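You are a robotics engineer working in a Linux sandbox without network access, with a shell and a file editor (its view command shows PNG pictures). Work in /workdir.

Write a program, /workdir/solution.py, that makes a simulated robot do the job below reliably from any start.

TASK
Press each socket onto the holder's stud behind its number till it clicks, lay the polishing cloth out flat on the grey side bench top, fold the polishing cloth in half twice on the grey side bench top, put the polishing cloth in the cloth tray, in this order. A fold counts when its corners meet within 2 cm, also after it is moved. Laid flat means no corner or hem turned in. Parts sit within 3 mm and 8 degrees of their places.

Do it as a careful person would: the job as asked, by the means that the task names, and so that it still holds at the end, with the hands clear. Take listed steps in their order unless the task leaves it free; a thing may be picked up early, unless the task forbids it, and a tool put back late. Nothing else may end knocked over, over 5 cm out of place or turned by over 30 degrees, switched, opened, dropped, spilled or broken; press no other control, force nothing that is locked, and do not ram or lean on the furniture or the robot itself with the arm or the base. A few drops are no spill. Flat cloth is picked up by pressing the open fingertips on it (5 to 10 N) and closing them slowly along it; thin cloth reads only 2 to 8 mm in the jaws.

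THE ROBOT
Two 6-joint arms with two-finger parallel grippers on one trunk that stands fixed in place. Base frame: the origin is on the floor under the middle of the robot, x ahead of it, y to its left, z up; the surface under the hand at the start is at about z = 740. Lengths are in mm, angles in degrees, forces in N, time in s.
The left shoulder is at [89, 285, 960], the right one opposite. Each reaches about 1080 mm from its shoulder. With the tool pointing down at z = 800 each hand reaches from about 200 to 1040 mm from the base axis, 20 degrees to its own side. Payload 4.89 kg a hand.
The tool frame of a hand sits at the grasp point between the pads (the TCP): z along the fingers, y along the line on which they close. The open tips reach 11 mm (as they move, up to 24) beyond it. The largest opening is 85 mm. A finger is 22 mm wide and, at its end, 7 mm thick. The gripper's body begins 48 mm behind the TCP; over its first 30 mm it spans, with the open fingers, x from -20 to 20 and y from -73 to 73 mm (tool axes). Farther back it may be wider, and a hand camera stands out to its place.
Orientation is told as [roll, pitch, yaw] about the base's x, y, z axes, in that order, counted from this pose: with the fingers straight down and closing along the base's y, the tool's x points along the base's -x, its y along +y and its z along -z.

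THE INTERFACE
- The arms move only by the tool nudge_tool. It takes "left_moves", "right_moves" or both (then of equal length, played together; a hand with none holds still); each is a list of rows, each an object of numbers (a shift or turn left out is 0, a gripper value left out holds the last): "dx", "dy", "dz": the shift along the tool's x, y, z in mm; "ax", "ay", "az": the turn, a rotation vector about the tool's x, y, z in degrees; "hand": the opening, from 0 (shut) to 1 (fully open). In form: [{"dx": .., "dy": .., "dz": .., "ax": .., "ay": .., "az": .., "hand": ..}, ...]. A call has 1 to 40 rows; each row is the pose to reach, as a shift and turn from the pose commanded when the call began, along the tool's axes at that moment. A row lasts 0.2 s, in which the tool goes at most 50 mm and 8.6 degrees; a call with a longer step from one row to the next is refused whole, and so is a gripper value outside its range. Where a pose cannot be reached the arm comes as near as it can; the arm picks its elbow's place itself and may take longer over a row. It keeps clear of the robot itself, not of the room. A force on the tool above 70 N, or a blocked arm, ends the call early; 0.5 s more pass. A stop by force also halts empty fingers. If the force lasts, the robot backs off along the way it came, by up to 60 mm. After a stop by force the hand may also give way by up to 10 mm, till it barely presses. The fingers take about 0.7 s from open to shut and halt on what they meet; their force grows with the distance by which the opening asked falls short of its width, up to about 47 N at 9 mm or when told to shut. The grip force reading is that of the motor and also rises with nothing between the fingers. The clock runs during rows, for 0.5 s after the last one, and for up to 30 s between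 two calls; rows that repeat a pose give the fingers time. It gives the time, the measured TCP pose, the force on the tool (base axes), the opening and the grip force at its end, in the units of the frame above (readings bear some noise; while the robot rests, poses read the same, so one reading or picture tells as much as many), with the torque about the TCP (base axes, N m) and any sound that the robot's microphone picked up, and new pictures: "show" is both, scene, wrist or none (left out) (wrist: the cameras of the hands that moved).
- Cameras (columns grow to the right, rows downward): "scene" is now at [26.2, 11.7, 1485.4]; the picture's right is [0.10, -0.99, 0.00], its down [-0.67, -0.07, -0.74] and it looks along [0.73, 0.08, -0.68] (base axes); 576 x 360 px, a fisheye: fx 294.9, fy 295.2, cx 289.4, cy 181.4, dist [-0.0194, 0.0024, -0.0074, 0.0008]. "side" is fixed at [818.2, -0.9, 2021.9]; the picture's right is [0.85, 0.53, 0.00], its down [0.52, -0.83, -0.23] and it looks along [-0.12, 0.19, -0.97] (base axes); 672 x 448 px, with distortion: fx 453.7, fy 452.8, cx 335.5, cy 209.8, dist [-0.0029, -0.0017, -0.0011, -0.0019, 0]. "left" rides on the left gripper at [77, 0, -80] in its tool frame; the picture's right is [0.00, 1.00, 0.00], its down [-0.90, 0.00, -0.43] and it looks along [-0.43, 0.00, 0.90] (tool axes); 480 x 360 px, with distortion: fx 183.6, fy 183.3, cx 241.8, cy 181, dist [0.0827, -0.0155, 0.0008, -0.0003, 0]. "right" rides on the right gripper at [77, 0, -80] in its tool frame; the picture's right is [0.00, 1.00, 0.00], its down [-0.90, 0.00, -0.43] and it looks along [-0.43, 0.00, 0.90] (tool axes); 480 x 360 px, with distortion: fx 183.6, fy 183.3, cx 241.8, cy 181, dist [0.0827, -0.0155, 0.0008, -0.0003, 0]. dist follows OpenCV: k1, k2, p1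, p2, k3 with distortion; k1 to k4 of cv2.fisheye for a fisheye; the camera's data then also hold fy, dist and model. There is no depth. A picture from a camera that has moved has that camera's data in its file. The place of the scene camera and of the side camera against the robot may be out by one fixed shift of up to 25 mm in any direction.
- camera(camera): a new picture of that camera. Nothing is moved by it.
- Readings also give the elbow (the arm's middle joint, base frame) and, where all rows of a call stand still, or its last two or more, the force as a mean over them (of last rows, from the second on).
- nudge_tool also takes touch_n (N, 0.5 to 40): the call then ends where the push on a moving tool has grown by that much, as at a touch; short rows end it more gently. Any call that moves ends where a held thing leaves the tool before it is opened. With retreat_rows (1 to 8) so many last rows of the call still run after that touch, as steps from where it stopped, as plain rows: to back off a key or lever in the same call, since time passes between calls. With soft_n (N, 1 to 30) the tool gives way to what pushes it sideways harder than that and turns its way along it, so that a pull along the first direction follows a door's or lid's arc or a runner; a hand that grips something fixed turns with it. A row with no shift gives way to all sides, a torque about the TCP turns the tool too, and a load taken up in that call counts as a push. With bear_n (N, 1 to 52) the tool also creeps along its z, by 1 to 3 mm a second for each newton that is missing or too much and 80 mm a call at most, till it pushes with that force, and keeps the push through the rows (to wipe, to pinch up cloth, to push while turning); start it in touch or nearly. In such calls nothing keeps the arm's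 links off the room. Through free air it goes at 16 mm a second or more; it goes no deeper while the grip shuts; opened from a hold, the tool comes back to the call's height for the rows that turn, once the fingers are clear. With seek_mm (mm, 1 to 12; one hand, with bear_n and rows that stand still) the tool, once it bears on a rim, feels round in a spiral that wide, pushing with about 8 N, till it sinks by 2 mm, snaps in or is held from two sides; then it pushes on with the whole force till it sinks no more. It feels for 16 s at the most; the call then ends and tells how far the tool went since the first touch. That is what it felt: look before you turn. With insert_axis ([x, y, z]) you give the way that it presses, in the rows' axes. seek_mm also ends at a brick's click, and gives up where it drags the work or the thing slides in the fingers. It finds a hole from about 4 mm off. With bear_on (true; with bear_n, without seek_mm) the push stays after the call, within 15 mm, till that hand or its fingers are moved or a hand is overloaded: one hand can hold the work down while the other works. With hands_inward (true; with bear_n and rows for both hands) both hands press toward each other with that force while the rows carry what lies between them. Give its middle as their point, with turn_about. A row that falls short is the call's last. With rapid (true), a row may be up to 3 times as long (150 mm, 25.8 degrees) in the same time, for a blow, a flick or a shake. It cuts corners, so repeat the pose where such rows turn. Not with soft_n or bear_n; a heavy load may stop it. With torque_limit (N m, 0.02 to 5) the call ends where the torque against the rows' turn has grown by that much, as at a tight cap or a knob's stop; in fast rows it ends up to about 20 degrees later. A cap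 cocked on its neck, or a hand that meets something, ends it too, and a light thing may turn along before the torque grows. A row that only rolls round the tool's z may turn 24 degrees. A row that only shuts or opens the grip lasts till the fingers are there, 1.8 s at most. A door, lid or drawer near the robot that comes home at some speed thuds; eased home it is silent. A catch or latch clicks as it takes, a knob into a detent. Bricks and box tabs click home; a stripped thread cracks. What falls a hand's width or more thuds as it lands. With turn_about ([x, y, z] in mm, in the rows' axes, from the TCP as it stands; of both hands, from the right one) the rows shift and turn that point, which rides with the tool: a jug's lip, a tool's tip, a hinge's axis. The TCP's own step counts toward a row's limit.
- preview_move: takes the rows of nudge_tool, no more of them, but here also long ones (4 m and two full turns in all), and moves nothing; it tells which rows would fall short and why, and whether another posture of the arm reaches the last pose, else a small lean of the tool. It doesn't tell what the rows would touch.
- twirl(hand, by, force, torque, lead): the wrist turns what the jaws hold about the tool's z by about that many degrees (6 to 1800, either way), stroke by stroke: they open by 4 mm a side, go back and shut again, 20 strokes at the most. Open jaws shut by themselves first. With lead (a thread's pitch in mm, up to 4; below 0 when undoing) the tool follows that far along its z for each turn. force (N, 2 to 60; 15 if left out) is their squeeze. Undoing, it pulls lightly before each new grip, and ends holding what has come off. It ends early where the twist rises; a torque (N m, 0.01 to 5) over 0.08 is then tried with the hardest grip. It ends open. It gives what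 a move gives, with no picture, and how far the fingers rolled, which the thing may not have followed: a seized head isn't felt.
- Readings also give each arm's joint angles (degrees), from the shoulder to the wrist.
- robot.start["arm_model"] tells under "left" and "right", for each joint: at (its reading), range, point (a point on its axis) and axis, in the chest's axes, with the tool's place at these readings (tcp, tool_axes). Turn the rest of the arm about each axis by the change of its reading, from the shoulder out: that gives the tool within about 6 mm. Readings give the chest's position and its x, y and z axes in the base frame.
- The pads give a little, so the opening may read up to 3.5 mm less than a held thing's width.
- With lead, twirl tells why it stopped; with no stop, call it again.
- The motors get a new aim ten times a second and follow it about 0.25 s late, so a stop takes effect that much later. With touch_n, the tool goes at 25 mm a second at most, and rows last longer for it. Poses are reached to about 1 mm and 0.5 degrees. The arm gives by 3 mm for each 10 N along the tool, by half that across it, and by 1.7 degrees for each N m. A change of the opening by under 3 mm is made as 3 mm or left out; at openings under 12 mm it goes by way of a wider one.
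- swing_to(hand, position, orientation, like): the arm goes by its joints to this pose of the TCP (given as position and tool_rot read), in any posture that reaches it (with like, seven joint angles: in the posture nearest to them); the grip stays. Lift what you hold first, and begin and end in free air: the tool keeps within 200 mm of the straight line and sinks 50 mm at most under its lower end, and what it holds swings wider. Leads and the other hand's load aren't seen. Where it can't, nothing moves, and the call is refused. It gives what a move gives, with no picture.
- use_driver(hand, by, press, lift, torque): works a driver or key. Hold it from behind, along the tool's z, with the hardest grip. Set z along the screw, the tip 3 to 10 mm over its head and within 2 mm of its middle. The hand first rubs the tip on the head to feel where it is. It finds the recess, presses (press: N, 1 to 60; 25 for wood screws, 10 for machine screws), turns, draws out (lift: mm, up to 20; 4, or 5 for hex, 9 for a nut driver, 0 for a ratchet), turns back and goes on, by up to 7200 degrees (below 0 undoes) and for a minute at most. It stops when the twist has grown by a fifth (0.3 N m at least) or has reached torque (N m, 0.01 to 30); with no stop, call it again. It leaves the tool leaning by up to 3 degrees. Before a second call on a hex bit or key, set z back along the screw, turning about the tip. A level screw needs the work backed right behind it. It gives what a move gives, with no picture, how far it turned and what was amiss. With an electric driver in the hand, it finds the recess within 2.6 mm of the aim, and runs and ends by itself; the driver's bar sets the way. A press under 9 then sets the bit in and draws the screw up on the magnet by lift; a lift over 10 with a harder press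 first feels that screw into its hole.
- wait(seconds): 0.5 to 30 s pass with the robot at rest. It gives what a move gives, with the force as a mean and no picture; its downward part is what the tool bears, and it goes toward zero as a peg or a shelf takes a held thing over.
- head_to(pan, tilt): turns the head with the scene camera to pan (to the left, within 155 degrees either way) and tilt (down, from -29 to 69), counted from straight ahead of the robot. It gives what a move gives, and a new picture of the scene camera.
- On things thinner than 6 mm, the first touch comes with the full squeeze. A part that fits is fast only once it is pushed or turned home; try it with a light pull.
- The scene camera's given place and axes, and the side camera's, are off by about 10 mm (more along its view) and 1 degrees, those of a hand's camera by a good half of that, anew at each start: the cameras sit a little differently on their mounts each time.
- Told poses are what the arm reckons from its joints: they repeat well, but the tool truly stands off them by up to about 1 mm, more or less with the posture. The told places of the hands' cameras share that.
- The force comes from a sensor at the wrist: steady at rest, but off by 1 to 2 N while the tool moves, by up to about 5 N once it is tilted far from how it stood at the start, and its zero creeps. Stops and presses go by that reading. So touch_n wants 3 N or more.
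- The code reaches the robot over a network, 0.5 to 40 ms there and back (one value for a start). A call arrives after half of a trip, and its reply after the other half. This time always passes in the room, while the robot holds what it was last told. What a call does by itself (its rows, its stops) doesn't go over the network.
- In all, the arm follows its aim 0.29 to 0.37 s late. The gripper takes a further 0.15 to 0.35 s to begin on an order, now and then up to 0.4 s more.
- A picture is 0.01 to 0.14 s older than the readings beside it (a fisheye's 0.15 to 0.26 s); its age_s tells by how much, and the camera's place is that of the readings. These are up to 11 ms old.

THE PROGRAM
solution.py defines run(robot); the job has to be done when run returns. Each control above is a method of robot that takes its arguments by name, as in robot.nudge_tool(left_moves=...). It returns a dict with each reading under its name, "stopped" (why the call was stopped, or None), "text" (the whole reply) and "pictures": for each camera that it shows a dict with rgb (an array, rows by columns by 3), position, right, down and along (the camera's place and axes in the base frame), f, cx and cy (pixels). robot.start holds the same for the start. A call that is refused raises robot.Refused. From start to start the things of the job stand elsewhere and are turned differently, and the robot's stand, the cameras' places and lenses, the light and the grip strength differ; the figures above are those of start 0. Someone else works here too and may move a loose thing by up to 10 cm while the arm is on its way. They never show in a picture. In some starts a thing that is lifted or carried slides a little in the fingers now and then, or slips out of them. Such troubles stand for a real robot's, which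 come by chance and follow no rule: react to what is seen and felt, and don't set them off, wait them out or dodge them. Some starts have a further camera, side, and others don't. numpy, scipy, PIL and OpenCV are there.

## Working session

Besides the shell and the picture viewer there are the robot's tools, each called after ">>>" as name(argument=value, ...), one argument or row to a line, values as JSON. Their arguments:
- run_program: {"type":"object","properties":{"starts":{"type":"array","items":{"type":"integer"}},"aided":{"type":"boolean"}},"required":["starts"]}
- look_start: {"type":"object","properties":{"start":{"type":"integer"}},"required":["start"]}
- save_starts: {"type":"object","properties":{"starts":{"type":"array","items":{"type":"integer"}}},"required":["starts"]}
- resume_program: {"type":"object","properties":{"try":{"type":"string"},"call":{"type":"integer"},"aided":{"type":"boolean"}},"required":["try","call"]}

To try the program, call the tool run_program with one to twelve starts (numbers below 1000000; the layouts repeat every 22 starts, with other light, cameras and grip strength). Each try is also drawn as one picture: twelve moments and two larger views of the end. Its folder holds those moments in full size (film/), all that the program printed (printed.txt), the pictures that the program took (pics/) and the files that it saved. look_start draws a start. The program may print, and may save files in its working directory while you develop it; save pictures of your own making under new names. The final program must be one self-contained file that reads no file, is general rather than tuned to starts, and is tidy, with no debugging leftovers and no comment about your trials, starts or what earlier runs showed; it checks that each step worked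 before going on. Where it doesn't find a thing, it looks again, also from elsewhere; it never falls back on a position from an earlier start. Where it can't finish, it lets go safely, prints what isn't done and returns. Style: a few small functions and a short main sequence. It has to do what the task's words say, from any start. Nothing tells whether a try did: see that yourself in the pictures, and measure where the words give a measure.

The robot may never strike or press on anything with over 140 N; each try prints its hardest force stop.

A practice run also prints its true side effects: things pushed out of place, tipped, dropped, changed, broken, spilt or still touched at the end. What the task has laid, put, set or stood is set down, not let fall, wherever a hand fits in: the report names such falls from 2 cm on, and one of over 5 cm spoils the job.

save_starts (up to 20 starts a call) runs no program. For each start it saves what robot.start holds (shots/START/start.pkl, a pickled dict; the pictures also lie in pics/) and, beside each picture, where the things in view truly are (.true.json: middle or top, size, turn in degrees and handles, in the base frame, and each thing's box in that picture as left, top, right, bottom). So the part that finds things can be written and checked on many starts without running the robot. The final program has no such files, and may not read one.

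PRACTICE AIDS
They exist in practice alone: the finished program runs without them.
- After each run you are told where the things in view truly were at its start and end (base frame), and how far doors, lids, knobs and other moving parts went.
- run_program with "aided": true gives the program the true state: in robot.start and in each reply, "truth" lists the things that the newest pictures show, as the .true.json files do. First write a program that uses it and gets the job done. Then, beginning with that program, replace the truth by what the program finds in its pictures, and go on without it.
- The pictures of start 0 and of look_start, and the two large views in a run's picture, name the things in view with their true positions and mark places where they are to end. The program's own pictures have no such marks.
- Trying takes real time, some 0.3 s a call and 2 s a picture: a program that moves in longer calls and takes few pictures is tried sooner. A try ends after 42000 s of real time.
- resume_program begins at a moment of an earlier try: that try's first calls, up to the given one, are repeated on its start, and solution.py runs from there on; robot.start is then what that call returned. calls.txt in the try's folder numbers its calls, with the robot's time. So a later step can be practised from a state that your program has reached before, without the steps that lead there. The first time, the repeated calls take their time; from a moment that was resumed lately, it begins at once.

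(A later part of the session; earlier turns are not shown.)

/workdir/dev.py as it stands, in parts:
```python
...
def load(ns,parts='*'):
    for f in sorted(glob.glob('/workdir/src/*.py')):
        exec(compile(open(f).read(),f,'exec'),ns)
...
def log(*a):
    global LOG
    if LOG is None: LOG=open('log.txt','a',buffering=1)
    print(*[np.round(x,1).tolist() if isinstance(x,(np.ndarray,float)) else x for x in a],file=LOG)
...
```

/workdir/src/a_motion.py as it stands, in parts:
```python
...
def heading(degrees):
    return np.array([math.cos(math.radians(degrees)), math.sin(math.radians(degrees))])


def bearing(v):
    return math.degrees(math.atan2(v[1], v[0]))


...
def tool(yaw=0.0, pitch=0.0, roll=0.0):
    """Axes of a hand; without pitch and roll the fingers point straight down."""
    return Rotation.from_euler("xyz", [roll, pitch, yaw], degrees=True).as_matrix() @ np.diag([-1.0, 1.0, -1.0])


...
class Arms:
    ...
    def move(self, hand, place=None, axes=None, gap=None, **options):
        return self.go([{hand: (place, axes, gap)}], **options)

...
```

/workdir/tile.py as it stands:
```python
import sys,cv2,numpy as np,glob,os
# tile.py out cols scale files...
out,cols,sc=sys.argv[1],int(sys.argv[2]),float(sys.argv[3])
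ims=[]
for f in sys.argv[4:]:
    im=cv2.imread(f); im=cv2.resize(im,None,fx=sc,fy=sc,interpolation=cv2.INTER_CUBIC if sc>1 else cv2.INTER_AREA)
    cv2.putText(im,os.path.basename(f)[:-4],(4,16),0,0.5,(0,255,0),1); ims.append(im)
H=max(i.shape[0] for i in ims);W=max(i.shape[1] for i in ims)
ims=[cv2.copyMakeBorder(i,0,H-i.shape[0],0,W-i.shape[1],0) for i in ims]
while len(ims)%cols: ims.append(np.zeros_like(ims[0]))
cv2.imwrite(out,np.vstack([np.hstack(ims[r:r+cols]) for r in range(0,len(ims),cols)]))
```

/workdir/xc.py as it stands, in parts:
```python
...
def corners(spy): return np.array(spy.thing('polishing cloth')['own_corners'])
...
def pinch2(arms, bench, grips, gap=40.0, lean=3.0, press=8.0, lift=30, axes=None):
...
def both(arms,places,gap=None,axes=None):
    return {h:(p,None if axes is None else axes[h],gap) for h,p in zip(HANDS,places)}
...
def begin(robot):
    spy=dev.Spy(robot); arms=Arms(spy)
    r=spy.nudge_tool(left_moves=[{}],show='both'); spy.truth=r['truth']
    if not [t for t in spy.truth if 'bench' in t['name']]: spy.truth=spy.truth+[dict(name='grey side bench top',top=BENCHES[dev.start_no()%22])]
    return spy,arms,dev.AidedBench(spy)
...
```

```bash
cd /workdir && cat src/c_holder.py src/d_sockets.py src/e_fit.py
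```

```text
# ---------------------------------------------------------------- the holder

# Middles of the number labels on the holder's plate; each stud stands straight behind its label.
LABELS = {**{number: (12.0, y) for number, y in zip((10, 11, 12, 13, 14, 15), np.linspace(105, -105, 6))},
          **{number: (-50.0, y) for number, y in zip((17, 19, 21, 22, 24), np.linspace(102, -102, 5))}}
STUD_BEHIND = 28.0
# Heights of the bench top, the pan's floor and the studs' tops, counted from the plate.
BENCH, PAN, STUD = -12.0, -8.0, 10.0
# The left hand closes along x and leans to the right, which keeps its forearm off the wall beside the bench.
LEANED = turn([1, 0, 0], 28) @ tool(-90)


def tint(rgb):
    """A colour without its brightness."""
    return rgb / (rgb.sum(-1, keepdims=True) + 1e-6)


def paint(samples):
    """The ground colour among samples of a patch with dark print on it."""
    samples = samples.reshape(-1, 3)
    samples = samples[np.isfinite(samples[:, 0])]
    if len(samples) == 0:
        return np.zeros(3)
    bright = samples.max(1)
    return np.median(samples[bright >= np.median(bright)], 0)


def find_labels(view, z):
    """Label-sized bright patches as (middle, direction of the long side, colour)."""
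    chart = Chart(view.place[:2], min(1.3 * (view.place[2] - z), 420), z, 0.6)
    rgb = view.sample(chart.points)
    bright = np.nan_to_num(rgb.max(-1), nan=255)
    ground = cv2.morphologyEx(cv2.GaussianBlur(bright, (0, 0), 2), cv2.MORPH_OPEN, np.ones((45, 45), np.uint8))
    labels = []
    for ratio in (1.45, 1.22):
        mask = cv2.morphologyEx((bright > ratio * ground + 8).astype(np.uint8), cv2.MORPH_CLOSE, np.ones((5, 5), np.uint8))
        for contour in cv2.findContours(mask, cv2.RETR_LIST, cv2.CHAIN_APPROX_NONE)[0]:
            hull = cv2.convexHull(contour)
            box = cv2.minAreaRect(hull)
            short, long = np.sort(box[1]) * chart.cell
            moments = cv2.moments(hull)
            if 15 < short < 23 and 27.5 < long < 37 and moments["m00"] > 0.86 * box[1][0] * box[1][1]:
                corners = chart.xy(cv2.boxPoints(box))
                middle = chart.xy(np.array([moments["m10"], moments["m01"]]) / moments["m00"])
                side = max(corners[1] - corners[0], corners[2] - corners[1], key=np.linalg.norm)
                if all(math.dist(middle, label[0]) > 8 for label in labels):
                    labels.append((middle, bearing(side), paint(rgb[cv2.fillConvexPoly(np.zeros_like(mask), hull, 1) > 0])))
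    return labels


class Holder:
    """Where the holder stands, and the colours of its labels."""

    def __init__(self, z):
        self.z = z
        self.pose = None
        self.colours = {}

    def place(self, local, pose=None):
        x, y, yaw = self.pose if pose is None else pose
        return np.array([x, y]) + local[0] * heading(yaw) + local[1] * heading(yaw + 90)

    def stud(self, number):
        return self.place(np.add(LABELS[number], (STUD_BEHIND, 0)))

    def covers(self, xy, margin=0.0):
        return np.all([abs((xy[..., :2] - self.pose[:2]) @ heading(self.pose[2] + angle)) < half + margin for angle, half in ((0, 62), (90, 126))], 0)

    def off_wall(self, spot):
        return np.minimum(spot, (np.inf, self.pose[1] + 140))

    def match(self, view, least):
        """Fits the holder to the labels in a picture. Gives {number: label}, empty if too few fit."""
        labels = find_labels(view, self.z)
        slack = 0.03 if self.colours else 0.12
        best = (0, None, {})
        for (first, second), (one, other) in itertools.product(itertools.combinations(labels, 2), itertools.permutations(LABELS, 2)):
            span, local = second[0] - first[0], np.subtract(LABELS[other], LABELS[one])
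            yaw, scale = wrap(bearing(span) - bearing(local)), math.hypot(*span) / math.hypot(*local)
            if abs(scale - 1) < slack and abs(wrap(first[1] - yaw - 90, 180)) < 8 and math.hypot(*local) > 45:
                pose = np.append((first[0] + second[0]) / 2 - self.place(np.add(LABELS[one], LABELS[other]) * scale / 2, (0, 0, yaw)), yaw)
                pairs = self._pair(labels, pose, scale)
                best = max(best, (sum(label[3] for label in pairs.values()), pose, pairs), key=lambda fit: fit[0])
        _, pose, pairs = best
        if len(pairs) < least:
            return {}
        def misses(pose):
            return np.concatenate([self.place(LABELS[number], pose) - label[0] for number, label in pairs.items()])
        self.pose = optimize.least_squares(misses, pose, loss="soft_l1", f_scale=0.4).x
        return pairs

    def _pair(self, labels, pose, scale):
        """The labels that lie where this pose has them, each with how well it does."""
        places = np.array([self.place(np.multiply(local, scale), pose) for local in LABELS.values()])
        off = np.linalg.norm(places[:, None] - [label[0] for label in labels], axis=-1)
        return {number: (*labels[row.argmin()], 1 - (row.min() / 7) ** 2) for number, row in zip(LABELS, off) if row.min() < 5
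                and (number not in self.colours or np.abs(tint(labels[row.argmin()][2]) - tint(self.colours[number])).max() < 0.06)}


def find_holder(arms, z):
    holder = Holder(z - BENCH)
    for height, spot in itertools.product((230, 300), ((770, 280), (770, 100), (900, 280), (620, 250), (770, -100))):
        pairs = holder.match(arms.look(at(spot, z + height), tool(), OPEN), 9)
        if pairs:
            return holder
    raise Trouble("the socket holder was not found")


def calibrate(arms, holder):
    """Finds how the left camera sits on its hand, from views of the labels; notes their colours."""
    views = []
    for x, y, height, axes in ((0, 0, 150, tool()), (0, 0, 140, tool(70)), (10, -70, 90, tool()), (0, -40, 140, tool(-70)),
                               (-60, -100, 80, LEANED), (40, -80, 70, LEANED), (-20, -40, 110, LEANED)):
        view = arms.look(at(holder.pose[:2] + (x, y), holder.z + height), axes, OPEN)
        pairs = holder.match(view, 6)
        views.append((view, {number: view.project(at(label[0], holder.z)[None])[0] for number, label in pairs.items()}, holder.pose, pairs))
    views = [seen for seen in views if seen[1]]
    def misses(x):
        return np.concatenate([(view.remount(x[:6]).project(np.array([at(holder.place(LABELS[number], x[6:]), holder.z) for number in pixels]))
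                                - list(pixels.values())).ravel() for view, pixels, _, _ in views])
    if len(views) < 5:
        return False
    fit = optimize.least_squares(misses, np.append(arms.mount, holder.pose))
    if fit.fun.std() > 1.0:
        return False
    arms.mount, holder.pose = fit.x[:6], fit.x[6:]
    holder.colours = {number: np.median([pairs[number][2] for *_, pairs in views if number in pairs], 0) for number in LABELS}
    holder.fit = fit
    return True


def feel_plate(arms, holder):
    """Touches a label with the shut fingers to learn the plate's height."""
    spot = holder.place(LABELS[21])
    axes = tool(wrap(holder.pose[2] + 90, 180))
    arms.move("left", at(spot, holder.z + 45), axes, 0, hold=3)
    if arms.move("left", at(spot, holder.z + 5), step=2, touch_n=4):
        raise Trouble("the holder's plate was not felt")
    holder.z = arms.pose("left")[0][2] - tip_reach(0) + 0.3 * arms.force("left")[2]
    arms.move("left", at(spot, holder.z + 80))


# ---------------------------------------------------------------- seeing the sockets

TALL = 38.0
CIRCLE = np.array([at(heading(angle), 0) for angle in range(0, 360, 10)])


def top_radius(number):
    return 0.59 * number + 1.85


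def foot_radius(number):
    return max(top_radius(number), 11.0)


def rim_contrast(view, tops, number):
    """How much brighter than its surround a rim of this socket's size is, about each of the given middles."""
    radii = top_radius(number) + np.array([-1.1, 1.3])
    wall, outside = np.moveaxis(view.sample(tops[:, None, None] + radii[:, None, None] * CIRCLE).min(-1), 1, 0)
    return np.clip(np.nan_to_num((wall - outside) / (wall + 10)), -0.2, 0.2).mean(-1)


def fit_rim(view, top, number, within=2.0):
    """Fits a circle to the edge of the socket's top near the given place. Gives its middle, and how much of it fits (0 to 1)."""
    tops = Chart(top, within, top[2], 0.8).points.reshape(-1, 3)
    top = tops[rim_contrast(view, tops, number).argmax()]
    radii = top_radius(number) + np.arange(-2.5, 2.6, 0.2)
    grey = np.nan_to_num(view.sample(top + radii[:, None, None] * CIRCLE).min(-1)) + 10
    fall = -ndimage.gaussian_filter1d(grey, 2, axis=0, order=1, mode="nearest")
    edge = radii[fall.argmax(0)] - top_radius(number)
    sharp = fall.max(0) / grey.mean(0) > 0.012
    terms = np.column_stack([CIRCLE[:, :2], np.ones(len(CIRCLE))])
    circle = np.zeros(3)
    for spread in (1.0, 0.6, 0.4, 0.4):
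        weights = sharp / (1 + ((edge - terms @ circle) / spread) ** 4) + 1e-3
        circle = np.linalg.lstsq(terms * weights[:, None], edge * weights, rcond=None)[0]
    return top + at(circle, 0), weights.mean() * (abs(circle[2]) < 0.7)


def band_colour(view, top, number):
    facing = bearing(view.place - top)
    return paint(view.sample(np.array([[at(top[:2] + heading(facing + angle) * foot_radius(number), top[2] - depth)
                                        for angle in range(-55, 56, 5)] for depth in range(24, 33)])))


def standing_socket(view, holder, number, floor):
    """The likeliest place of this socket, standing on that floor, as (score, top, None). From 1 on, it is there."""
    z = floor + TALL
    chart = Chart(view.place[:2], 1.1 * (view.place[2] - z), z, 0.7)
    grey = np.log(np.nan_to_num(view.sample(chart.points).min(-1)) + 20)
    radius = np.hypot(*np.mgrid[-30:31, -30:31]) * chart.cell
    wall, outside = (np.exp(-((radius - top_radius(number) - step) / 0.9) ** 2) for step in (-1.1, 1.3))
    response = cv2.filter2D(grey, -1, wall / wall.sum() - outside / outside.sum())
    peaks = np.argwhere(response == ndimage.maximum_filter(response, 7))
    tops = chart.points[tuple(peaks[np.argsort(-response[tuple(peaks.T)])[:400]].T)]
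    best = (0.0, None, None)
    for top in tops[np.argsort(-rim_contrast(view, tops, number))[:12]]:
        stain = np.abs(tint(band_colour(view, top, number)) - tint(holder.colours[number])).sum()
        if stain < 0.2 and holder.covers(top) == (floor == holder.z) and math.dist(top[:2], view.place[:2]) > 0.2 * (view.place[2] - z):
            top, share = fit_rim(view, top, number)
            best = max(best, ((share - stain) / 0.65, top, None), key=lambda seen: seen[0])
    return best


def hidden_by(view, points, tops):
    """Which of these level points the standing sockets, given as (number, top), hide."""
    hidden = np.zeros(points.shape[:2], bool)
    for (number, top), depth in itertools.product(tops, range(0, 39, 4)):
        scale = (view.place[2] - points[0, 0, 2]) / (view.place[2] - top[2] + depth)
        middle = view.place[:2] + (top - view.place)[:2] * scale
        hidden |= np.linalg.norm(points[..., :2] - middle, axis=-1) < foot_radius(number) * scale + 5
    return hidden


def lying_socket(view, holder, number, tops, spread=0.8):
    """The likeliest place of this socket on its side as (score, middle, bearing of its open end). From 1 on, it is there."""
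    r = foot_radius(number)
    chart = Chart(view.place[:2], spread * (view.place[2] - holder.z), holder.z + PAN + r, 1.0)
    rgb = view.sample(chart.points)
    bright = np.nan_to_num(rgb.max(-1))
    slopes = [cv2.Sobel(np.log(bright + 20), -1, dx, 1 - dx) for dx in (0, 1)]
    stain = np.nan_to_num(np.abs(tint(rgb) - tint(holder.colours[number])).sum(-1), nan=1)
    inked = (bright < 0.6 * cv2.morphologyEx(bright, cv2.MORPH_CLOSE, np.ones((7, 7), np.uint8))).astype(np.float32)
    alike = cv2.morphologyEx(np.exp(-(stain / 0.15) ** 2).astype(np.float32), cv2.MORPH_CLOSE, np.ones((5, 5), np.uint8))
    free = ~hidden_by(view, chart.points, tops) & (cv2.blur(bright, (25, 25)) > 0.6 * np.median(bright[bright > 0]))
    on_holder = holder.covers(chart.points, 12)
    scale = np.where(on_holder, 0.5, 0.62) * free
    grid = np.moveaxis(np.mgrid[-28:29, -28:29], 0, -1)
    best = (0.0, None, None)
    for angle in range(0, 360, 6):
        u, v = grid @ heading(angle), grid @ heading(angle + 90)
        def mean(layer, zone):
            return cv2.filter2D(layer, -1, (zone / zone.sum()).astype(np.float32))
        lengthwise, crosswise = (np.minimum(np.abs(slopes[0] * c + slopes[1] * s), 1.0).astype(np.float32)
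                                 for c, s in (heading(angle), heading(angle + 90)))
        width = np.where(u > 2, top_radius(number), r)
        band, body = (u > -15) & (u < -2) & (abs(v) < r - 1), (u > 3) & (u < 17) & (abs(v) < width - 1)
        around = (u > -22) & (u < 8) & (abs(v) < r + 6) & ((u < -17) | (u > 1) | (abs(v) > r + 1))
        flanks = np.minimum(*(mean(crosswise - lengthwise, (abs(u) < 17) & (abs(side * v - width) < 1.2)) for side in (1, -1)))
        ends = np.minimum(*(mean(lengthwise, (abs(u - end) < 2.2) & (abs(v) < width - 3)) for end in (-19, 19)))
        score = (mean(alike, band) - 0.7 * mean(alike, around) + flanks + ends + mean(crosswise - 2 * lengthwise, body)
                 + 3 * np.minimum(mean(inked, band), 0.1) - 3 * mean(inked, body)) * scale
        if score.max() > best[0]:
            best = (score.max(), chart.points[np.unravel_index(score.argmax(), score.shape)], angle)
    return best


def search(arms, holder, numbers, known, last=None):
    """Looks for sockets where one was last and before the holder, then all round. Gives {number: (place, bearing if lying)}."""
    before = [holder.place(spot) for spot in ((-220, -170), (-120, -90), (-220, -10), (-120, 50))]
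    around = [holder.place((x, y)) for x, side in ((-260, 1), (-130, -1), (0, 1), (120, -1)) for y in (-390, -260, -130, 0, 130)[::side]]
    near = [] if last is None else [last[:2] + (-45, -90), last[:2] + (45, -20)]
    found = {}
    def note(number, sightings):
        score, *where = max(sightings, key=lambda seen: seen[0])
        dev.log('SEEN',number,score*100,*where) if where[1] is not None or score<1 else 0
        if score >= 1:
            found[number] = where
    for spots in (near + before, around):
        if len(found) < len(numbers):
            views = [arms.look(at(holder.off_wall(spot), holder.z + 95), LEANED, 60) for spot in spots]
            for number in set(numbers) - set(found):
                note(number, (standing_socket(view, holder, number, holder.z + floor) for view in views for floor in (PAN, 0)))
            for number in set(numbers) - set(found):
                note(number, (lying_socket(view, holder, number, known + standing(found)) for view in views))
    return found


def standing(loose):
    return [(number, place) for number, (place, lying) in loose.items() if lying is None]


# ---------------------------------------------------------------- handling the sockets

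UP = np.array([0.0, 0.0, 1.0])
GRIP_YAWS = (0, 15, -15, 30, -30, 45, -45, 65, -65, 90)


def obstacles(holder, loose, fitted):
    """Sockets as (place, radius)."""
    return ([(place[:2], foot_radius(number) if lying is None else 22.0) for number, (place, lying) in loose.items()]
            + [(holder.stud(number), foot_radius(number)) for number in fitted])


def low_way(start, end, circles, leftmost):
    """Corners of a short way that keeps out of the circles; None if there is none."""
    nodes = [start, end] + [middle + heading(angle) * (radius + 4) for middle, radius in circles for angle in range(0, 360, 45)]
    nodes = np.array(nodes[:2] + [node for node in nodes[2:] if node[1] < leftmost])
    steps = nodes[None] - nodes[:, None]
    lengths = np.linalg.norm(steps, axis=-1) + 1e-3
    free = np.ones(lengths.shape, bool)
    for middle, radius in circles:
        share = np.clip(((middle - nodes[:, None]) * steps).sum(-1) / lengths ** 2, 0, 1)
        free &= np.linalg.norm(nodes[:, None] + share[..., None] * steps - middle, axis=-1) > radius
    total, onward = csgraph.dijkstra((lengths + 5) * free, indices=1, return_predecessors=True)
    if total[0] > 3 * lengths[0, 1] + 200:
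        return None
    way = [onward[0]]
    while way[-1] != 1:
        way.append(onward[way[-1]])
    return nodes[way]


def holds(arms, number):
    return abs(arms.gap("left") - 2 * foot_radius(number)) < 4


def carry(arms, holder, number, held, goal, axes, others, slid=0):
    """Takes the held socket to above goal, low between the others where there is room. held is its top in the hand's axes."""
    place, now = arms.aim["left"]
    start = (place + now @ held)[:2]
    circles = [(middle, radius + foot_radius(number) + 14) for middle, radius in others]
    studs = [(stud, foot_radius(number) + 6) for stud in map(holder.stud, LABELS) if min(math.dist(stud, start), math.dist(stud, goal)) > 26]
    way = low_way(start, goal, circles + studs, holder.pose[1] + 150)
    low = holder.z + STUD + 7 + TALL + slid
    z = low if way is not None else low + 31
    tops = [at(corner, z) for corner in ([goal] if way is None else way)] + [at(goal, low)] * (way is None)
    legs = [{"left": (at(start, z) - now @ held, None, None)}] + [{"left": (top - axes @ held, axes, None)} for top in tops]
    return arms.go(legs, step=24, hold=1) and holds(arms, number)


def let_go(arms, number):
    for _ in range(3):
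        if arms.gap("left") < 2 or arms.move("left", gap=2 * foot_radius(number) + 11):
            break
    arms.move("left", arms.aim["left"][0] + 65 * UP, step=25)


def set_down(arms, number, depth=45):
    arms.move("left", arms.aim["left"][0] - depth * UP, step=2.5, touch_n=4)
    let_go(arms, number)


def grip_at(arms, number, place, axes, spare=12):
    """Comes down to this pose and closes on the socket. If it is not there, lets go and goes up again."""
    arms.move("left", place + 36 * UP, axes, 2 * foot_radius(number) + spare, step=25, hold=1)
    if arms.move("left", place, step=5, touch_n=6) or arms.pose("left")[0][2] < place[2] + 7:
        arms.move("left", gap=0)
    if holds(arms, number):
        return True
    let_go(arms, number)
    return False


def top_in_hand(arms, number, held):
    """Sees the held socket's top near where it is expected. Gives it in the hand's axes, and the picture."""
    view = View(arms.robot.camera(camera="left")["pictures"]["left"], arms.mount)
    place, axes = arms.pose("left")
    return axes.T @ (fit_rim(view, place + axes @ held, number, 5)[0] - place), view


def take(arms, holder, number, top, loose, fitted):
    """Grips a standing socket, and notes where its neighbours are by now. Gives its top in the hand's axes, or None."""
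    def room(yaw):
        fingers = [top[:2] + side * heading(yaw) * (foot_radius(number) + 9) + heading(yaw + 90) * along for side in (1, -1) for along in (-15, -4, 7)]
        return min([12] + [math.dist(finger, middle) - radius for finger in fingers for middle, radius in obstacles(holder, loose, fitted)])
    yaw = max(GRIP_YAWS, key=room)
    axes = turn(UP, yaw) @ LEANED
    offset = -13 * UP - 11.5 * axes[:, 2]
    views = [arms.look(top + offset + (shift, 0, 59), axes, 2 * foot_radius(number) + 12) for shift in (-70, 0)]
    for other, _ in standing(loose):
        score, *where = max((standing_socket(view, holder, other, holder.z + PAN) for view in views), key=lambda seen: seen[0])
        if score >= 1.2 and math.dist(where[0][:2], loose[other][0][:2]) > 5:
            loose[other] = where
    pairs = [[fit_rim(view, at(top, holder.z + floor + TALL), number, 8) for view in views] for floor in ((0,) if holder.covers(top) else (BENCH, PAN))]
    (first, one), (second, other) = min(pairs, key=lambda pair: math.dist(pair[0][0], pair[1][0]))
    dev.log('TAKE',first,second,one*100,other*100,yaw)
    if min(one, other) < 0.45 or math.dist(first, second) > 4 or room(yaw) < min(4, max(map(room, GRIP_YAWS))):
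        return None
    top = (first + second) / 2
    if not grip_at(arms, number, at(top, max(top[2] - 3, holder.z + PAN + TALL)) + offset, axes):
        return None
    place, axes = arms.pose("left")
    return top_in_hand(arms, number, axes.T @ (top - place))[0]


def press_top(arms, holder, number, spot):
    """Presses a socket that has started on its stud with the fingertips' lower edge. True if it clicks, or sits home already."""
    axes = turn(UP, holder.pose[2]) @ LEANED
    gap = max(1.1 * number - 6, 4)
    home = at(spot, holder.z + TALL) - tip_reach(gap) * axes[:, 2] + 11 * axes[:, 0]
    arms.move("left", home + 50 * UP, axes, gap, hold=2)
    arms.move("left", home + 22 * UP)
    arms.move("left", home - 25 * UP, step=4.5, touch_n=40)
    clicked, height = arms.heard("snap"), arms.pose("left")[0][2] - home[2]
    dev.log('TOP40',clicked,height)
    if not clicked and 1.6 < height < 7:
        arms.move("left", home + (height - 26) * UP, step=3, hold=2)
        clicked = arms.heard("snap")
        dev.log('TOP60',clicked,height,arms.force('left'))
    arms.move("left", home + 55 * UP)
    return clicked or abs(height) < 1.6


def feel_for_stud(arms):
    """Lowers the held socket and feels round with it. True if it has started on a stud."""
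    arms.move("left", arms.aim["left"][0] - 20 * UP, step=2, touch_n=4)
    z=arms.pose("left")[0]
    arms.move("left", hold=2, bear_n=15, seek_mm=4, insert_axis=(arms.aim["left"][1].T @ -UP).tolist())
    dev.log('PROBE',arms.pose("left")[0]-z,arms.heard('it sank'))
    return arms.heard("it sank") or arms.heard("snap")


def press_on(arms, holder, number, held):
    """Lets go of a socket that has started on its stud and presses it home; if it jams, eases it and presses again."""
    for tries_left in (2, 1, 0):
        place, axes = arms.pose("left")
        clicked = arms.heard("snap")
        let_go(arms, number)
        if clicked or press_top(arms, holder, number, place + axes @ held):
            return True
        if not tries_left or not grip_at(arms, number, place, axes):
            return False
        feel_for_stud(arms)


def fit(arms, holder, number, top, loose, fitted):
    """Takes a standing socket to its stud and presses it on. True if it clicked."""
    if math.dist(top[:2], holder.stud(number)) < 3:
        return press_top(arms, holder, number, top)
    held = take(arms, holder, number, top, loose, fitted)
    if held is None:
        return False
    others = obstacles(holder, loose, fitted)
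    grip = arms.aim["left"][1]
    lookout = holder.place((-81, min(LABELS[number][1], 10)))
    if carry(arms, holder, number, held, lookout, turn(UP, holder.pose[2]) @ LEANED, others):
        seen, view = top_in_hand(arms, number, held)
        ok=holder.match(view, 3)
        dev.log('HELD',seen-held,len(ok))
        if (math.dist(seen, held) < 1.5 and carry(arms, holder, number, seen, holder.stud(number), turn(UP, holder.pose[2]) @ LEANED, others)
                and feel_for_stud(arms)):
            return press_on(arms, holder, number, seen)
    dev.log('BACK',arms.gap('left'))
    if arms.gap("left") > 8:
        carry(arms, holder, number, held, top[:2], grip, others, slid=0 if holds(arms, number) else 18)
        set_down(arms, number, 65)
    else:
        let_go(arms, number)
    return False


def grip_lying(arms, number, middle, axes):
    """Closes the hand across a lying socket, the fingertips just above what it lies on."""
    lowest = 11 * abs(axes[2, 0]) + (foot_radius(number) + 17) * abs(axes[2, 1])
    place = middle - axes[:, 2] * (tip_reach(30) - (foot_radius(number) - 2 - lowest) / -axes[2, 2])
    arms.go([{"left": (place + 110 * UP, tool(), None)}, {"left": (None, axes, None)}])
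    return grip_at(arms, number, place, axes, 20)


def swing_socket(arms, number, middle, goal, spin, height):
    """Lifts the gripped socket's middle to that height, turns it by spin on the way to above goal, and sets it down."""
    place, axes = arms.aim["left"]
    legs = []
    for share in np.linspace(0, 1, 7):
        part = Rotation.from_rotvec(share * Rotation.from_matrix(spin).as_rotvec()).as_matrix()
        legs.append({"left": (at(middle[:2] + share * (goal - middle[:2]), height) + part @ (place - middle), part @ axes, None)})
    arms.go(legs, step=20)
    if holds(arms, number):
        set_down(arms, number, height - middle[2] + 15)
    else:
        let_go(arms, number)


def right_up(arms, holder, number, middle, spot, known):
    """Lays a lying socket at the free spot with its open end to the robot; if it lies so and there is room, stands it up.

    False if no socket lies there."""
    view = arms.look(at(holder.off_wall(middle[:2] + (0, -45)), holder.z + 60), LEANED, OPEN)
    score, seen, open_end = lying_socket(view, holder, number, known, 0.5)
    dev.log('LYING',number,score*100,seen,open_end)
    if score < 0.9 or math.dist(seen, middle) > 25:
        return False
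    middle = seen + UP * -PAN * holder.covers(seen)
    crowded = any(not holder.covers(top) and math.dist(top[:2], spot) < 130 for _, top in known)
    yaw = wrap(open_end - 180)
    if not crowded and abs(yaw) < 30 and math.dist(middle[:2], spot) < 40:
        if grip_lying(arms, number, middle + 4 * at(heading(yaw), 0), tool(yaw, -35)):
            spin = turn(UP, -90 - yaw) @ turn(at(heading(yaw + 90), 0), 90)
            swing_socket(arms, number, middle, spot + (0, 40), spin, holder.z + 32)
        return True
    grip, spin = (yaw, -yaw) if abs(yaw) < 135 else (wrap(yaw + 180), -math.copysign(90, yaw))
    lean = 0 if middle[1] < holder.pose[1] + 40 else 12 + 16 * abs(heading(open_end)[1])
    if grip_lying(arms, number, middle + 4 * at(heading(yaw), 0), turn([1, 0, 0], lean) @ tool(grip)):
        swing_socket(arms, number, middle, spot, turn(UP, spin), holder.z + (62 if crowded or holder.covers(middle) else 36))
    return True


def fit_sockets(arms, holder):
    """Gives the numbers of the sockets that could not be fitted."""
    fitted, tries, blanks = [], dict.fromkeys(LABELS, 0), []
    def known():
        return [(number, at(holder.stud(number), holder.z + TALL)) for number in fitted] + blanks
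    def wanted():
        return [number for number in LABELS if number not in fitted and tries[number] < 9]
    def urgency(number):
        place, lying = loose[number]
        return lying is None or holder.covers(place, 35), holder.covers(place, 35), -tries[number] // 3, LABELS[number][0], round(place[0] / 50)
    loose = search(arms, holder, wanted(), known())
    if not loose:
        return list(LABELS)
    homes = {number: place[:2] for number, (place, _) in loose.items()}
    clearing = np.mean(list(homes.values()), 0) - (0, 40)
    while loose:
        number = max(loose, key=urgency)
        tries[number] += 1
        place, lying = loose.pop(number)
        dev.log('NEXT',number,place,lying)
        if lying is None and fit(arms, holder, number, place, loose, fitted):
            fitted.append(number)
            if loose:
                continue
        elif lying is not None:
            spot = homes.get(number, clearing) if standing(loose) else clearing
            if not right_up(arms, holder, number, place, spot, known() + standing(loose)):
                blanks.append((number, place + 15 * UP))
        loose = search(arms, holder, wanted(), known(), arms.pose("left")[0])
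    return [number for number in LABELS if number not in fitted]
```

```bash
cd /workdir && cat pk.py lg.py && ls runs/020_start4 && cat runs/020_start4/log.txt | cut -c1-260
```

```text
import sys,pickle,cv2,numpy as np,subprocess,os
fs=[]
os.makedirs('/tmp/pk',exist_ok=True)
for k,f in enumerate(sys.argv[3:]):
    p=pickle.load(open(f,'rb')); n=f'/tmp/pk/{f.split("/")[-2][9:]}_{os.path.basename(f)[1:-4]}.png'; cv2.imwrite(n,p['rgb'][:,:,::-1]); fs.append(n)
subprocess.run(['python3','/workdir/tile.py','/workdir/pics/a.png',sys.argv[1],sys.argv[2]]+fs)
import sys,re,glob
for d in sorted(glob.glob('runs/'+sys.argv[1]+'*')):
    print(d)
    for l in open(d+'/log.txt'):
        if len(sys.argv)>2 and not re.search(sys.argv[2],l): continue
        l=re.sub(r' ?\|? ?(left|right)_mean force: \[[^]]*\]|stops so far[^|]*|nudge_ | r\[[^]]*\]|show=\w+|; the commanded pose.*','',l.rstrip())
        print(l[:int(sys.argv[3]) if len(sys.argv)>3 else 200])
calls.txt
film
film.png
log.txt
p001_left.pkl
p001_scene.pkl
p006_left.pkl
p006_right.pkl
p007_left.pkl
p007_right.pkl
p008_left.pkl
p008_right.pkl
p008_scene.pkl
p009_left.pkl
p009_right.pkl
p009_scene.pkl
p010_left.pkl
p010_right.pkl
p012_left.pkl
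p012_right.pkl
p012_scene.pkl
p017_left.pkl
p017_right.pkl
p018_left.pkl
p018_right.pkl
p019_left.pkl
p019_right.pkl
p019_scene.pkl
p020_left.pkl
p020_right.pkl
p020_scene.pkl
p021_left.pkl
p021_right.pkl
p024_left.pkl
p024_right.pkl
p024_scene.pkl
pics
printed.txt
solution.py
#1 nudge_  t=163.9 (2s) L[877.7,195.2,863.2] r[0,0,-45] F[-0.1,0.0,-0.2] g0.0/30 show=both 
    CLOTH [[562, 205, 741], [890, 186, 750], [886, -146, 749], [554, -126, 741]] 1.0 751.0
#2 nudge_  t=166.2 (3s) L[808.8,120.1,900.1] r[0,0,-45] F[-0.2,-0.1,-0.4] g0.0/30 R[557.7,-111.2,899.6] r[0,0,45] F[0.6,0.1,0.2] g0.0/30 
#3 nudge_  t=168.2 (2s) L[872.8,21.2,871.8] r[-2,-3,-3] F[0.0,0.6,-0.2] g44.9/0 R[572.0,38.0,871.0] r[0,0,-3] F[0.3,-0.1,0.0] g44.5/0 
#4 nudge_  t=169.8 (2s) L[874.4,20.7,771.0] r[0,0,-3] F[0.1,0.6,0.0] g44.9/0 R[572.3,38.1,770.0] r[0,0,-3] F[0.4,0.4,0.0] g44.5/0 
#5 nudge_  t=171.6 (6s) L[874.6,20.6,762.5] r[0,0,-3] F[-2.3,0.6,8.8] g44.9/1 R[572.2,38.4,764.0] r[0,0,-3] F[-0.9,-1.1,6.6] g44.9/1 bear_n=8 
#6 nudge_  t=179.1 (48s) L[875.0,21.1,764.7] r[0,0,-3] F[0.7,0.5,8.4] g2.3/22 R[572.2,38.5,766.1] r[0,0,-3] F[1.0,1.5,7.7] g2.7/9 bear_n=8 show=wrist 
    CLOTH [[561, 189, 741], [892, 165, 750], [886, -128, 750], [555, -107, 741]] 0.9 763.0
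PINCH [2.3, 2.7]
#7 nudge_  t=180.3 (9s) L[871.6,21.1,799.7] r[-1,-2,-3] F[0.1,0.4,-0.7] g2.3/22 R[573.0,38.4,799.0] r[0,0,-4] F[0.3,0.3,-0.4] g2.7/9 show=wrist 
    CLOTH [[562, 183, 741], [892, 157, 750], [885, -123, 750], [554, -103, 741]] 0.9 793.0
#8 nudge_  t=184.4 (27s) L[861.5,-76.6,940.2] r[-8,-14,-2] F[-0.4,0.3,-1.0] g2.3/22 R[568.4,-60.6,941.4] r[0,0,-3] F[0.2,0.3,-0.4] g2.7/9 show=both 
    CLOTH [[553, -69, 764], [878, -55, 775], [887, -96, 771], [561, -67, 765]] 0.1 936.0
#9 nudge_  t=190.9 (47s) L[880.5,167.3,772.0] r[0,0,-3] F[0.5,0.2,-0.3] g2.3/22 R[580.5,184.8,770.7] r[0,0,-3] F[0.4,-0.2,0.5] g2.7/9 show=both 
    CLOTH [[550, 38, 741], [872, 35, 741], [893, 16, 749], [560, 35, 745]] 0.5 765.0
#10 nudge_  t=192.1 (10s) L[882.0,181.9,772.0] r[0,0,-3] F[0.5,0.1,0.0] g30.4/0 R[581.8,200.1,771.0] r[0,0,-3] F[0.1,0.1,-0.6] g29.6/0 show=wrist 
    CLOTH [[550, 49, 741], [872, 43, 741], [891, 23, 749], [559, 47, 745]] 0.5 753.0
#11 nudge_  t=193.4 (2s) L[872.1,181.8,842.2] r[0,0,-3] F[-0.1,1.2,-0.6] g30.4/0 R[571.8,200.5,840.5] r[0,0,-3] F[0.4,0.1,0.0] g29.6/0 
#12 nudge_  t=196.7 (5s) L[717.7,38.2,1116.5] r[0,0,0] F[-0.3,0.7,-0.1] g85.0/0 R[627.2,-289.1,1037.3] r[0,0,30] F[0.1,0.2,-0.3] g85.0/0 show=both 
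SURVEY 12 [322, 29, 333, 10] [342, 313]
CORNERS [322, 28, 333, 9, 342, 313]
#13 nudge_  t=200.6 (4s) L[725.0,264.9,946.5] r[0,0,-90] F[0.0,0.4,0.4] g44.1/0 R[719.0,-19.4,945.7] r[0,0,90] F[0.0,0.4,-0.1] g43.7/0 
#14 nudge_  t=202.7 (2s) L[724.6,190.3,867.8] r[0,0,-92] F[0.5,1.0,-0.2] g44.1/0 R[718.3,54.1,866.6] r[0,0,88] F[0.1,0.0,0.2] g43.7/0 
#15 nudge_  t=204.3 (4s) L[724.9,190.5,766.7] r[0,0,-92] F[0.0,0.4,0.3] g44.1/0 R[719.1,54.2,766.0] r[0,0,88] F[-0.2,0.1,0.8] g43.7/0 
#16 nudge_  t=206.1 (10s) L[724.5,190.3,763.0] r[0,0,-92] F[-0.2,1.6,8.3] g44.5/1 R[718.6,54.3,765.2] r[0,0,88] F[-0.1,-0.6,7.6] g44.1/0 bear_n=8 
#17 nudge_  t=213.6 (76s) L[724.8,190.0,765.6] r[0,0,-93] F[2.3,-1.5,7.9] g3.1/37 R[718.4,54.9,767.4] r[0,0,88] F[-0.7,1.4,8.7] g2.3/10 bear_n=8 show=wrist 
    CLOTH [[566, 44, 743], [859, 50, 741], [878, 31, 749], [590, 34, 744]] 0.5 760.0
PINCH [3.1, 2.3]
#18 nudge_  t=214.8 (12s) L[724.7,190.8,799.4] r[0,0,-93] F[0.2,0.0,-0.4] g3.1/37 R[718.5,55.4,799.0] r[0,0,88] F[0.3,1.2,-0.3] g2.3/9 show=wrist 
    CLOTH [[569, 46, 744], [855, 56, 741], [873, 37, 751], [596, 34, 744]] 0.4 790.0
#19 nudge_  t=219.1 (33s) L[596.2,195.4,942.1] r[0,0,-93] F[0.3,0.3,-0.3] g3.1/37 R[589.9,61.7,941.6] r[0,0,88] F[0.3,0.3,0.0] g2.3/9 show=both 
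    CLOTH [[547, 103, 741], [608, 106, 741], [617, 43, 765], [577, 35, 791]] 0.1 933.0
#20 nudge_  t=225.6 (46s) L[841.2,185.7,771.9] r[0,0,-93] F[-0.6,-0.9,1.8] g3.1/37 R[835.9,49.7,770.4] r[0,0,88] F[-0.4,1.8,0.5] g2.3/9 show=both 
    CLOTH [[652, 91, 752], [677, 93, 751], [696, 34, 745], [725, 22, 742]] 0.3 769.0
#21 nudge_  t=226.8 (8s) L[856.1,185.5,770.8] r[0,0,-93] F[-0.3,0.7,-0.3] g30.4/0 R[850.7,48.5,770.3] r[0,0,87] F[0.3,0.1,-0.2] g30.4/0 show=wrist 
    CLOTH [[658, 87, 753], [682, 90, 751], [705, 32, 746], [732, 21, 743]] 0.3 775.0
#22 nudge_  t=228.1 (4s) L[846.8,184.9,840.7] r[0,0,-93] F[-0.2,0.4,-0.5] g30.4/0 R[841.1,48.8,840.1] r[0,0,87] F[-0.1,0.5,-0.4] g30.4/0 
#23 nudge_  t=229.5 (1s) L[847.0,244.2,891.1] r[0,0,-93] F[0.4,-0.4,-0.3] g30.4/0 R[841.2,-71.2,890.9] r[0,0,87] F[-0.1,0.5,0.1] g30.4/0 
#24 nudge_  t=232.8 (5s) L[720.1,38.6,1115.6] r[0,1,0] F[0.0,0.9,0.1] g84.6/0 R[626.0,-289.7,1037.3] r[0,0,30] F[0.0,0.4,-0.1] g85.0/0 show=both 
SURVEY 24 [24, 63, 29, 100] [73, 86]
CORNERS [24, 63, 29, 100, 73, 86]
```

```bash
cd /workdir && python3 pk.py 3 1.0 runs/020_start4/p012_left.pkl runs/020_start4/p017_right.pkl runs/020_start4/p018_right.pkl runs/020_start4/p019_right.pkl runs/020_start4/p019_left.pkl runs/020_start4/p024_left.pkl; cat tile.py
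```

```text
import sys,cv2,numpy as np,glob,os
# tile.py out cols scale files...
out,cols,sc=sys.argv[1],int(sys.argv[2]),float(sys.argv[3])
ims=[]
for f in sys.argv[4:]:
    im=cv2.imread(f); im=cv2.resize(im,None,fx=sc,fy=sc,interpolation=cv2.INTER_CUBIC if sc>1 else cv2.INTER_AREA)
    cv2.putText(im,os.path.basename(f)[:-4],(4,16),0,0.5,(0,255,0),1); ims.append(im)
H=max(i.shape[0] for i in ims);W=max(i.shape[1] for i in ims)
ims=[cv2.copyMakeBorder(i,0,H-i.shape[0],0,W-i.shape[1],0) for i in ims]
while len(ims)%cols: ims.append(np.zeros_like(ims[0]))
cv2.imwrite(out,np.vstack([np.hstack(ims[r:r+cols]) for r in range(0,len(ims),cols)]))
```

View /workdir/pics/a.png

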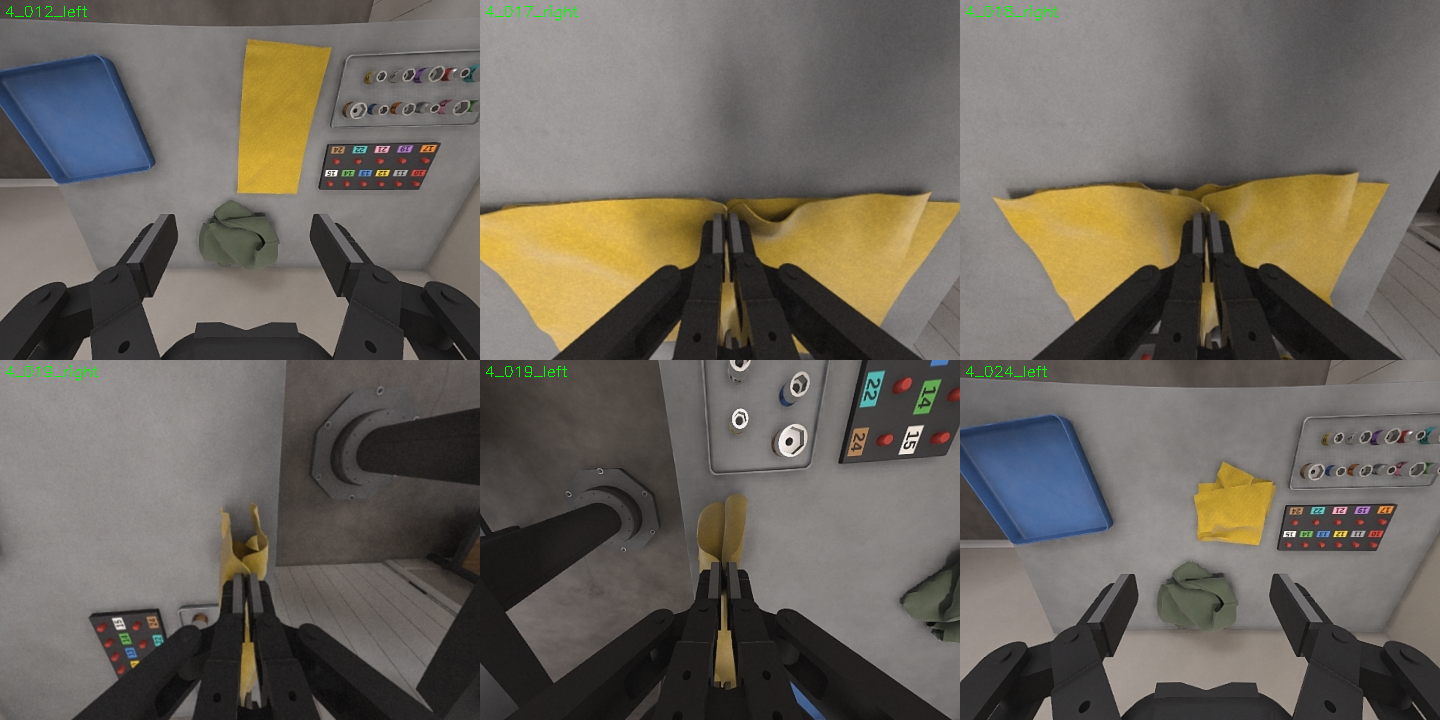

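```bash
cd /workdir && python3 - <<'E'
import pickle,cv2,numpy as np
ims=[]
for n in ('017_right','018_right','017_left','018_left'):
    p=pickle.load(open(f'runs/020_start4/p{n}.pkl','rb')); ims.append(cv2.resize(p['rgb'][160:300,130:350,::-1],None,fx=3,fy=3,interpolation=cv2.INTER_CUBIC))
cv2.imwrite('pics/a.png',np.vstack([np.hstack(ims[:2]),np.hstack(ims[2:])]))
print([t for t in p['truth'] if 'cloth' in t['name']])
E
tail -14 runs/020_start4/calls.txt | cut -c1-150
```

```text
[{'name': 'polishing cloth', 'centre': [726.0, 116.0, 750.0], 'corners': [[569.0, 46.0, 744.0], [873.0, 37.0, 751.0], [868.0, 205.0, 744.0], [582.0, 197.0, 741.0]], 'top_z': 790.0, 'own_corners': [[569.0, 46.0, 744.0], [855.0, 56.0, 741.0], [873.0, 37.0, 751.0], [596.0, 34.0, 744.0]], 'lies_open': 0.44}, {'name': 'cloth tray inside', 'top': [717.0, -318.0, 744.0], 'size': [225.0, 225.0], 'yaw': -80.0}]
72 193.4 s nudge_tool
73 196.7 s nudge_tool
74 200.6 s nudge_tool
75 202.7 s nudge_tool
76 204.3 s nudge_tool
77 206.1 s nudge_tool
78 213.6 s nudge_tool
79 214.8 s nudge_tool
80 219.1 s nudge_tool
81 225.6 s nudge_tool
82 226.8 s nudge_tool
83 228.1 s nudge_tool
84 229.5 s nudge_tool
85 232.8 s nudge_tool
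```

View /workdir/pics/a.png

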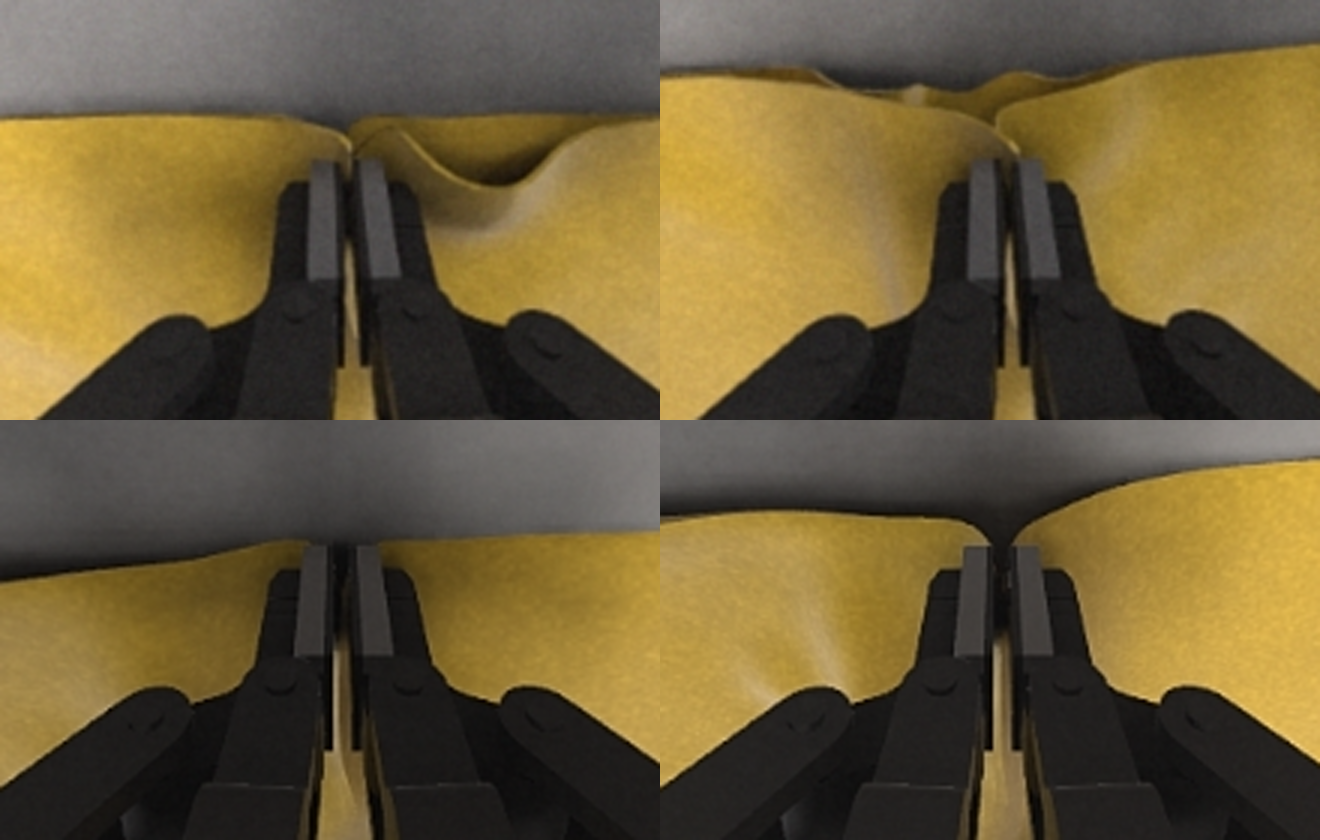

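```bash
cd /workdir && cat > solution.py <<'E'
import sys; sys.path.insert(0,'/workdir')
from xc import *
def run(robot):
    spy,arms,bench=begin(robot); f=bench.front
    c=corners(spy)[:,:2]
    far,near=(c[1]+c[2])/2,(c[0]+c[3])/2; yaw=bearing(far-near); way=heading(yaw); inw=heading(yaw+90)
    r=(c[0]+c[1])/2
    arms.go([both(arms,[at(r+[0,300],1000),at(r+[0,-60],950)],44,{'left':tool(-90),'right':tool(90)})])
    for gap,inset,press,dx in ((64,14,10,0),(44,26,10,-60),(80,20,6,60)):
        log('VARIANT',gap,inset,press)
        pinch2(arms,bench,{'right':(r+inw*inset+way*dx,None)},gap,axes={'right':tool(yaw+90)},press=press)
        p=arms.aim['right'][0]
        arms.move('right',p+[0,0,45],step=15,hold=2,show='wrist')
        arms.move('right',p+[0,0,0],step=15)
        arms.go([{'right':(None,None,g)} for g in np.linspace(0,gap,4)[1:]],bear_n=4)
        arms.move('right',p+[0,0,60],show='wrist')
E
```

```text
(no output)
```

>>> resume_program(
  try="020_start4",
  call=73,
  aided=true,
)

```text
start 4: the program ran to its end; ended at 255 s after 26 calls; force stops 0; side effects: none; picture: runs/021_start4/film.png
truly, at the start (base frame, mm): ten millimetre socket middle [620.0, 449.0, 763.0], turned -90.0 degrees; eleven millimetre socket middle [680.0, 425.0, 763.0], turned -53.0 degrees; twelve millimetre socket middle [620.0, 303.0, 763.0], turned -16.0 degrees; thirteen millimetre socket middle [680.0, 328.0, 763.0], turned 21.0 degrees; fourteen millimetre socket middle [680.0, 522.0, 763.0], turned 58.0 degrees; fifteen millimetre socket middle [620.0, 352.0, 763.0], turned 95.0 degrees; seventeen millimetre socket middle [680.0, 376.0, 763.0], turned 132.0 degrees; nineteen millimetre socket middle [620.0, 400.0, 763.0],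 turned 169.0 degrees; twenty-one millimetre socket middle [680.0, 473.0, 763.0], turned -154.0 degrees; twenty-two millimetre socket middle [620.0, 497.0, 763.0], turned -117.0 degrees; twenty-four millimetre socket middle [680.0, 279.0, 763.0], turned -80.0 degrees; polishing cloth middle [750.0, 8.0, 760.0], its own corners [[759.0, 138.0, 741.0], [740.0, 18.0, 741.0], [692.0, -115.0, 741.0], [739.0, -96.0, 752.0]], 20% lying open; grey side bench top top [863.0, 95.0, 740.0], turned -90.0 degrees; cloth tray inside top [718.0, -279.0, 744.0], turned -80.0 degrees; draining pan middle [650.0, 400.0, 746.0], turned -90.0 degrees; socket holder middle [820.0, 375.0, 751.0], turned -90.0 degrees
truly, at the end (base frame, mm): ten millimetre socket middle [620.0, 449.0, 763.0], turned -90.0 degrees; eleven millimetre socket middle [680.0, 425.0, 763.0], turned -53.0 degrees; twelve millimetre socket middle [620.0, 303.0, 763.0], turned -16.0 degrees; thirteen millimetre socket middle [680.0, 328.0, 763.0], turned 21.0 degrees; fourteen millimetre socket middle [680.0, 522.0, 763.0], turned 58.0 degrees; fifteen millimetre socket middle [620.0, 352.0, 763.0], turned 95.0 degrees; seventeen millimetre socket middle [680.0, 376.0, 763.0], turned 132.0 degrees; nineteen millimetre socket middle [620.0, 400.0, 763.0], turned 169.0 degrees; twenty-one millimetre socket middle [680.0, 473.0, 763.0], turned -154.0 degrees; twenty-two millimetre socket middle [620.0, 497.0, 763.0], turned -117.0 degrees; twenty-four millimetre socket middle [680.0, 279.0, 763.0], turned -80.0 degrees; polishing cloth middle [725.0, 95.0, 746.0], its own corners [[583.0, 12.0, 745.0], [838.0, 25.0, 741.0], [827.0, -12.0, 749.0], [608.0, 15.0, 745.0]], 44% lying open; grey side bench top top [863.0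, 95.0, 740.0], turned -90.0 degrees; cloth tray inside top [717.0, -318.0, 744.0], turned -80.0 degrees; draining pan middle [650.0, 400.0, 746.0], turned -90.0 degrees; socket holder middle [820.0, 375.0, 751.0], turned -90.0 degrees
```

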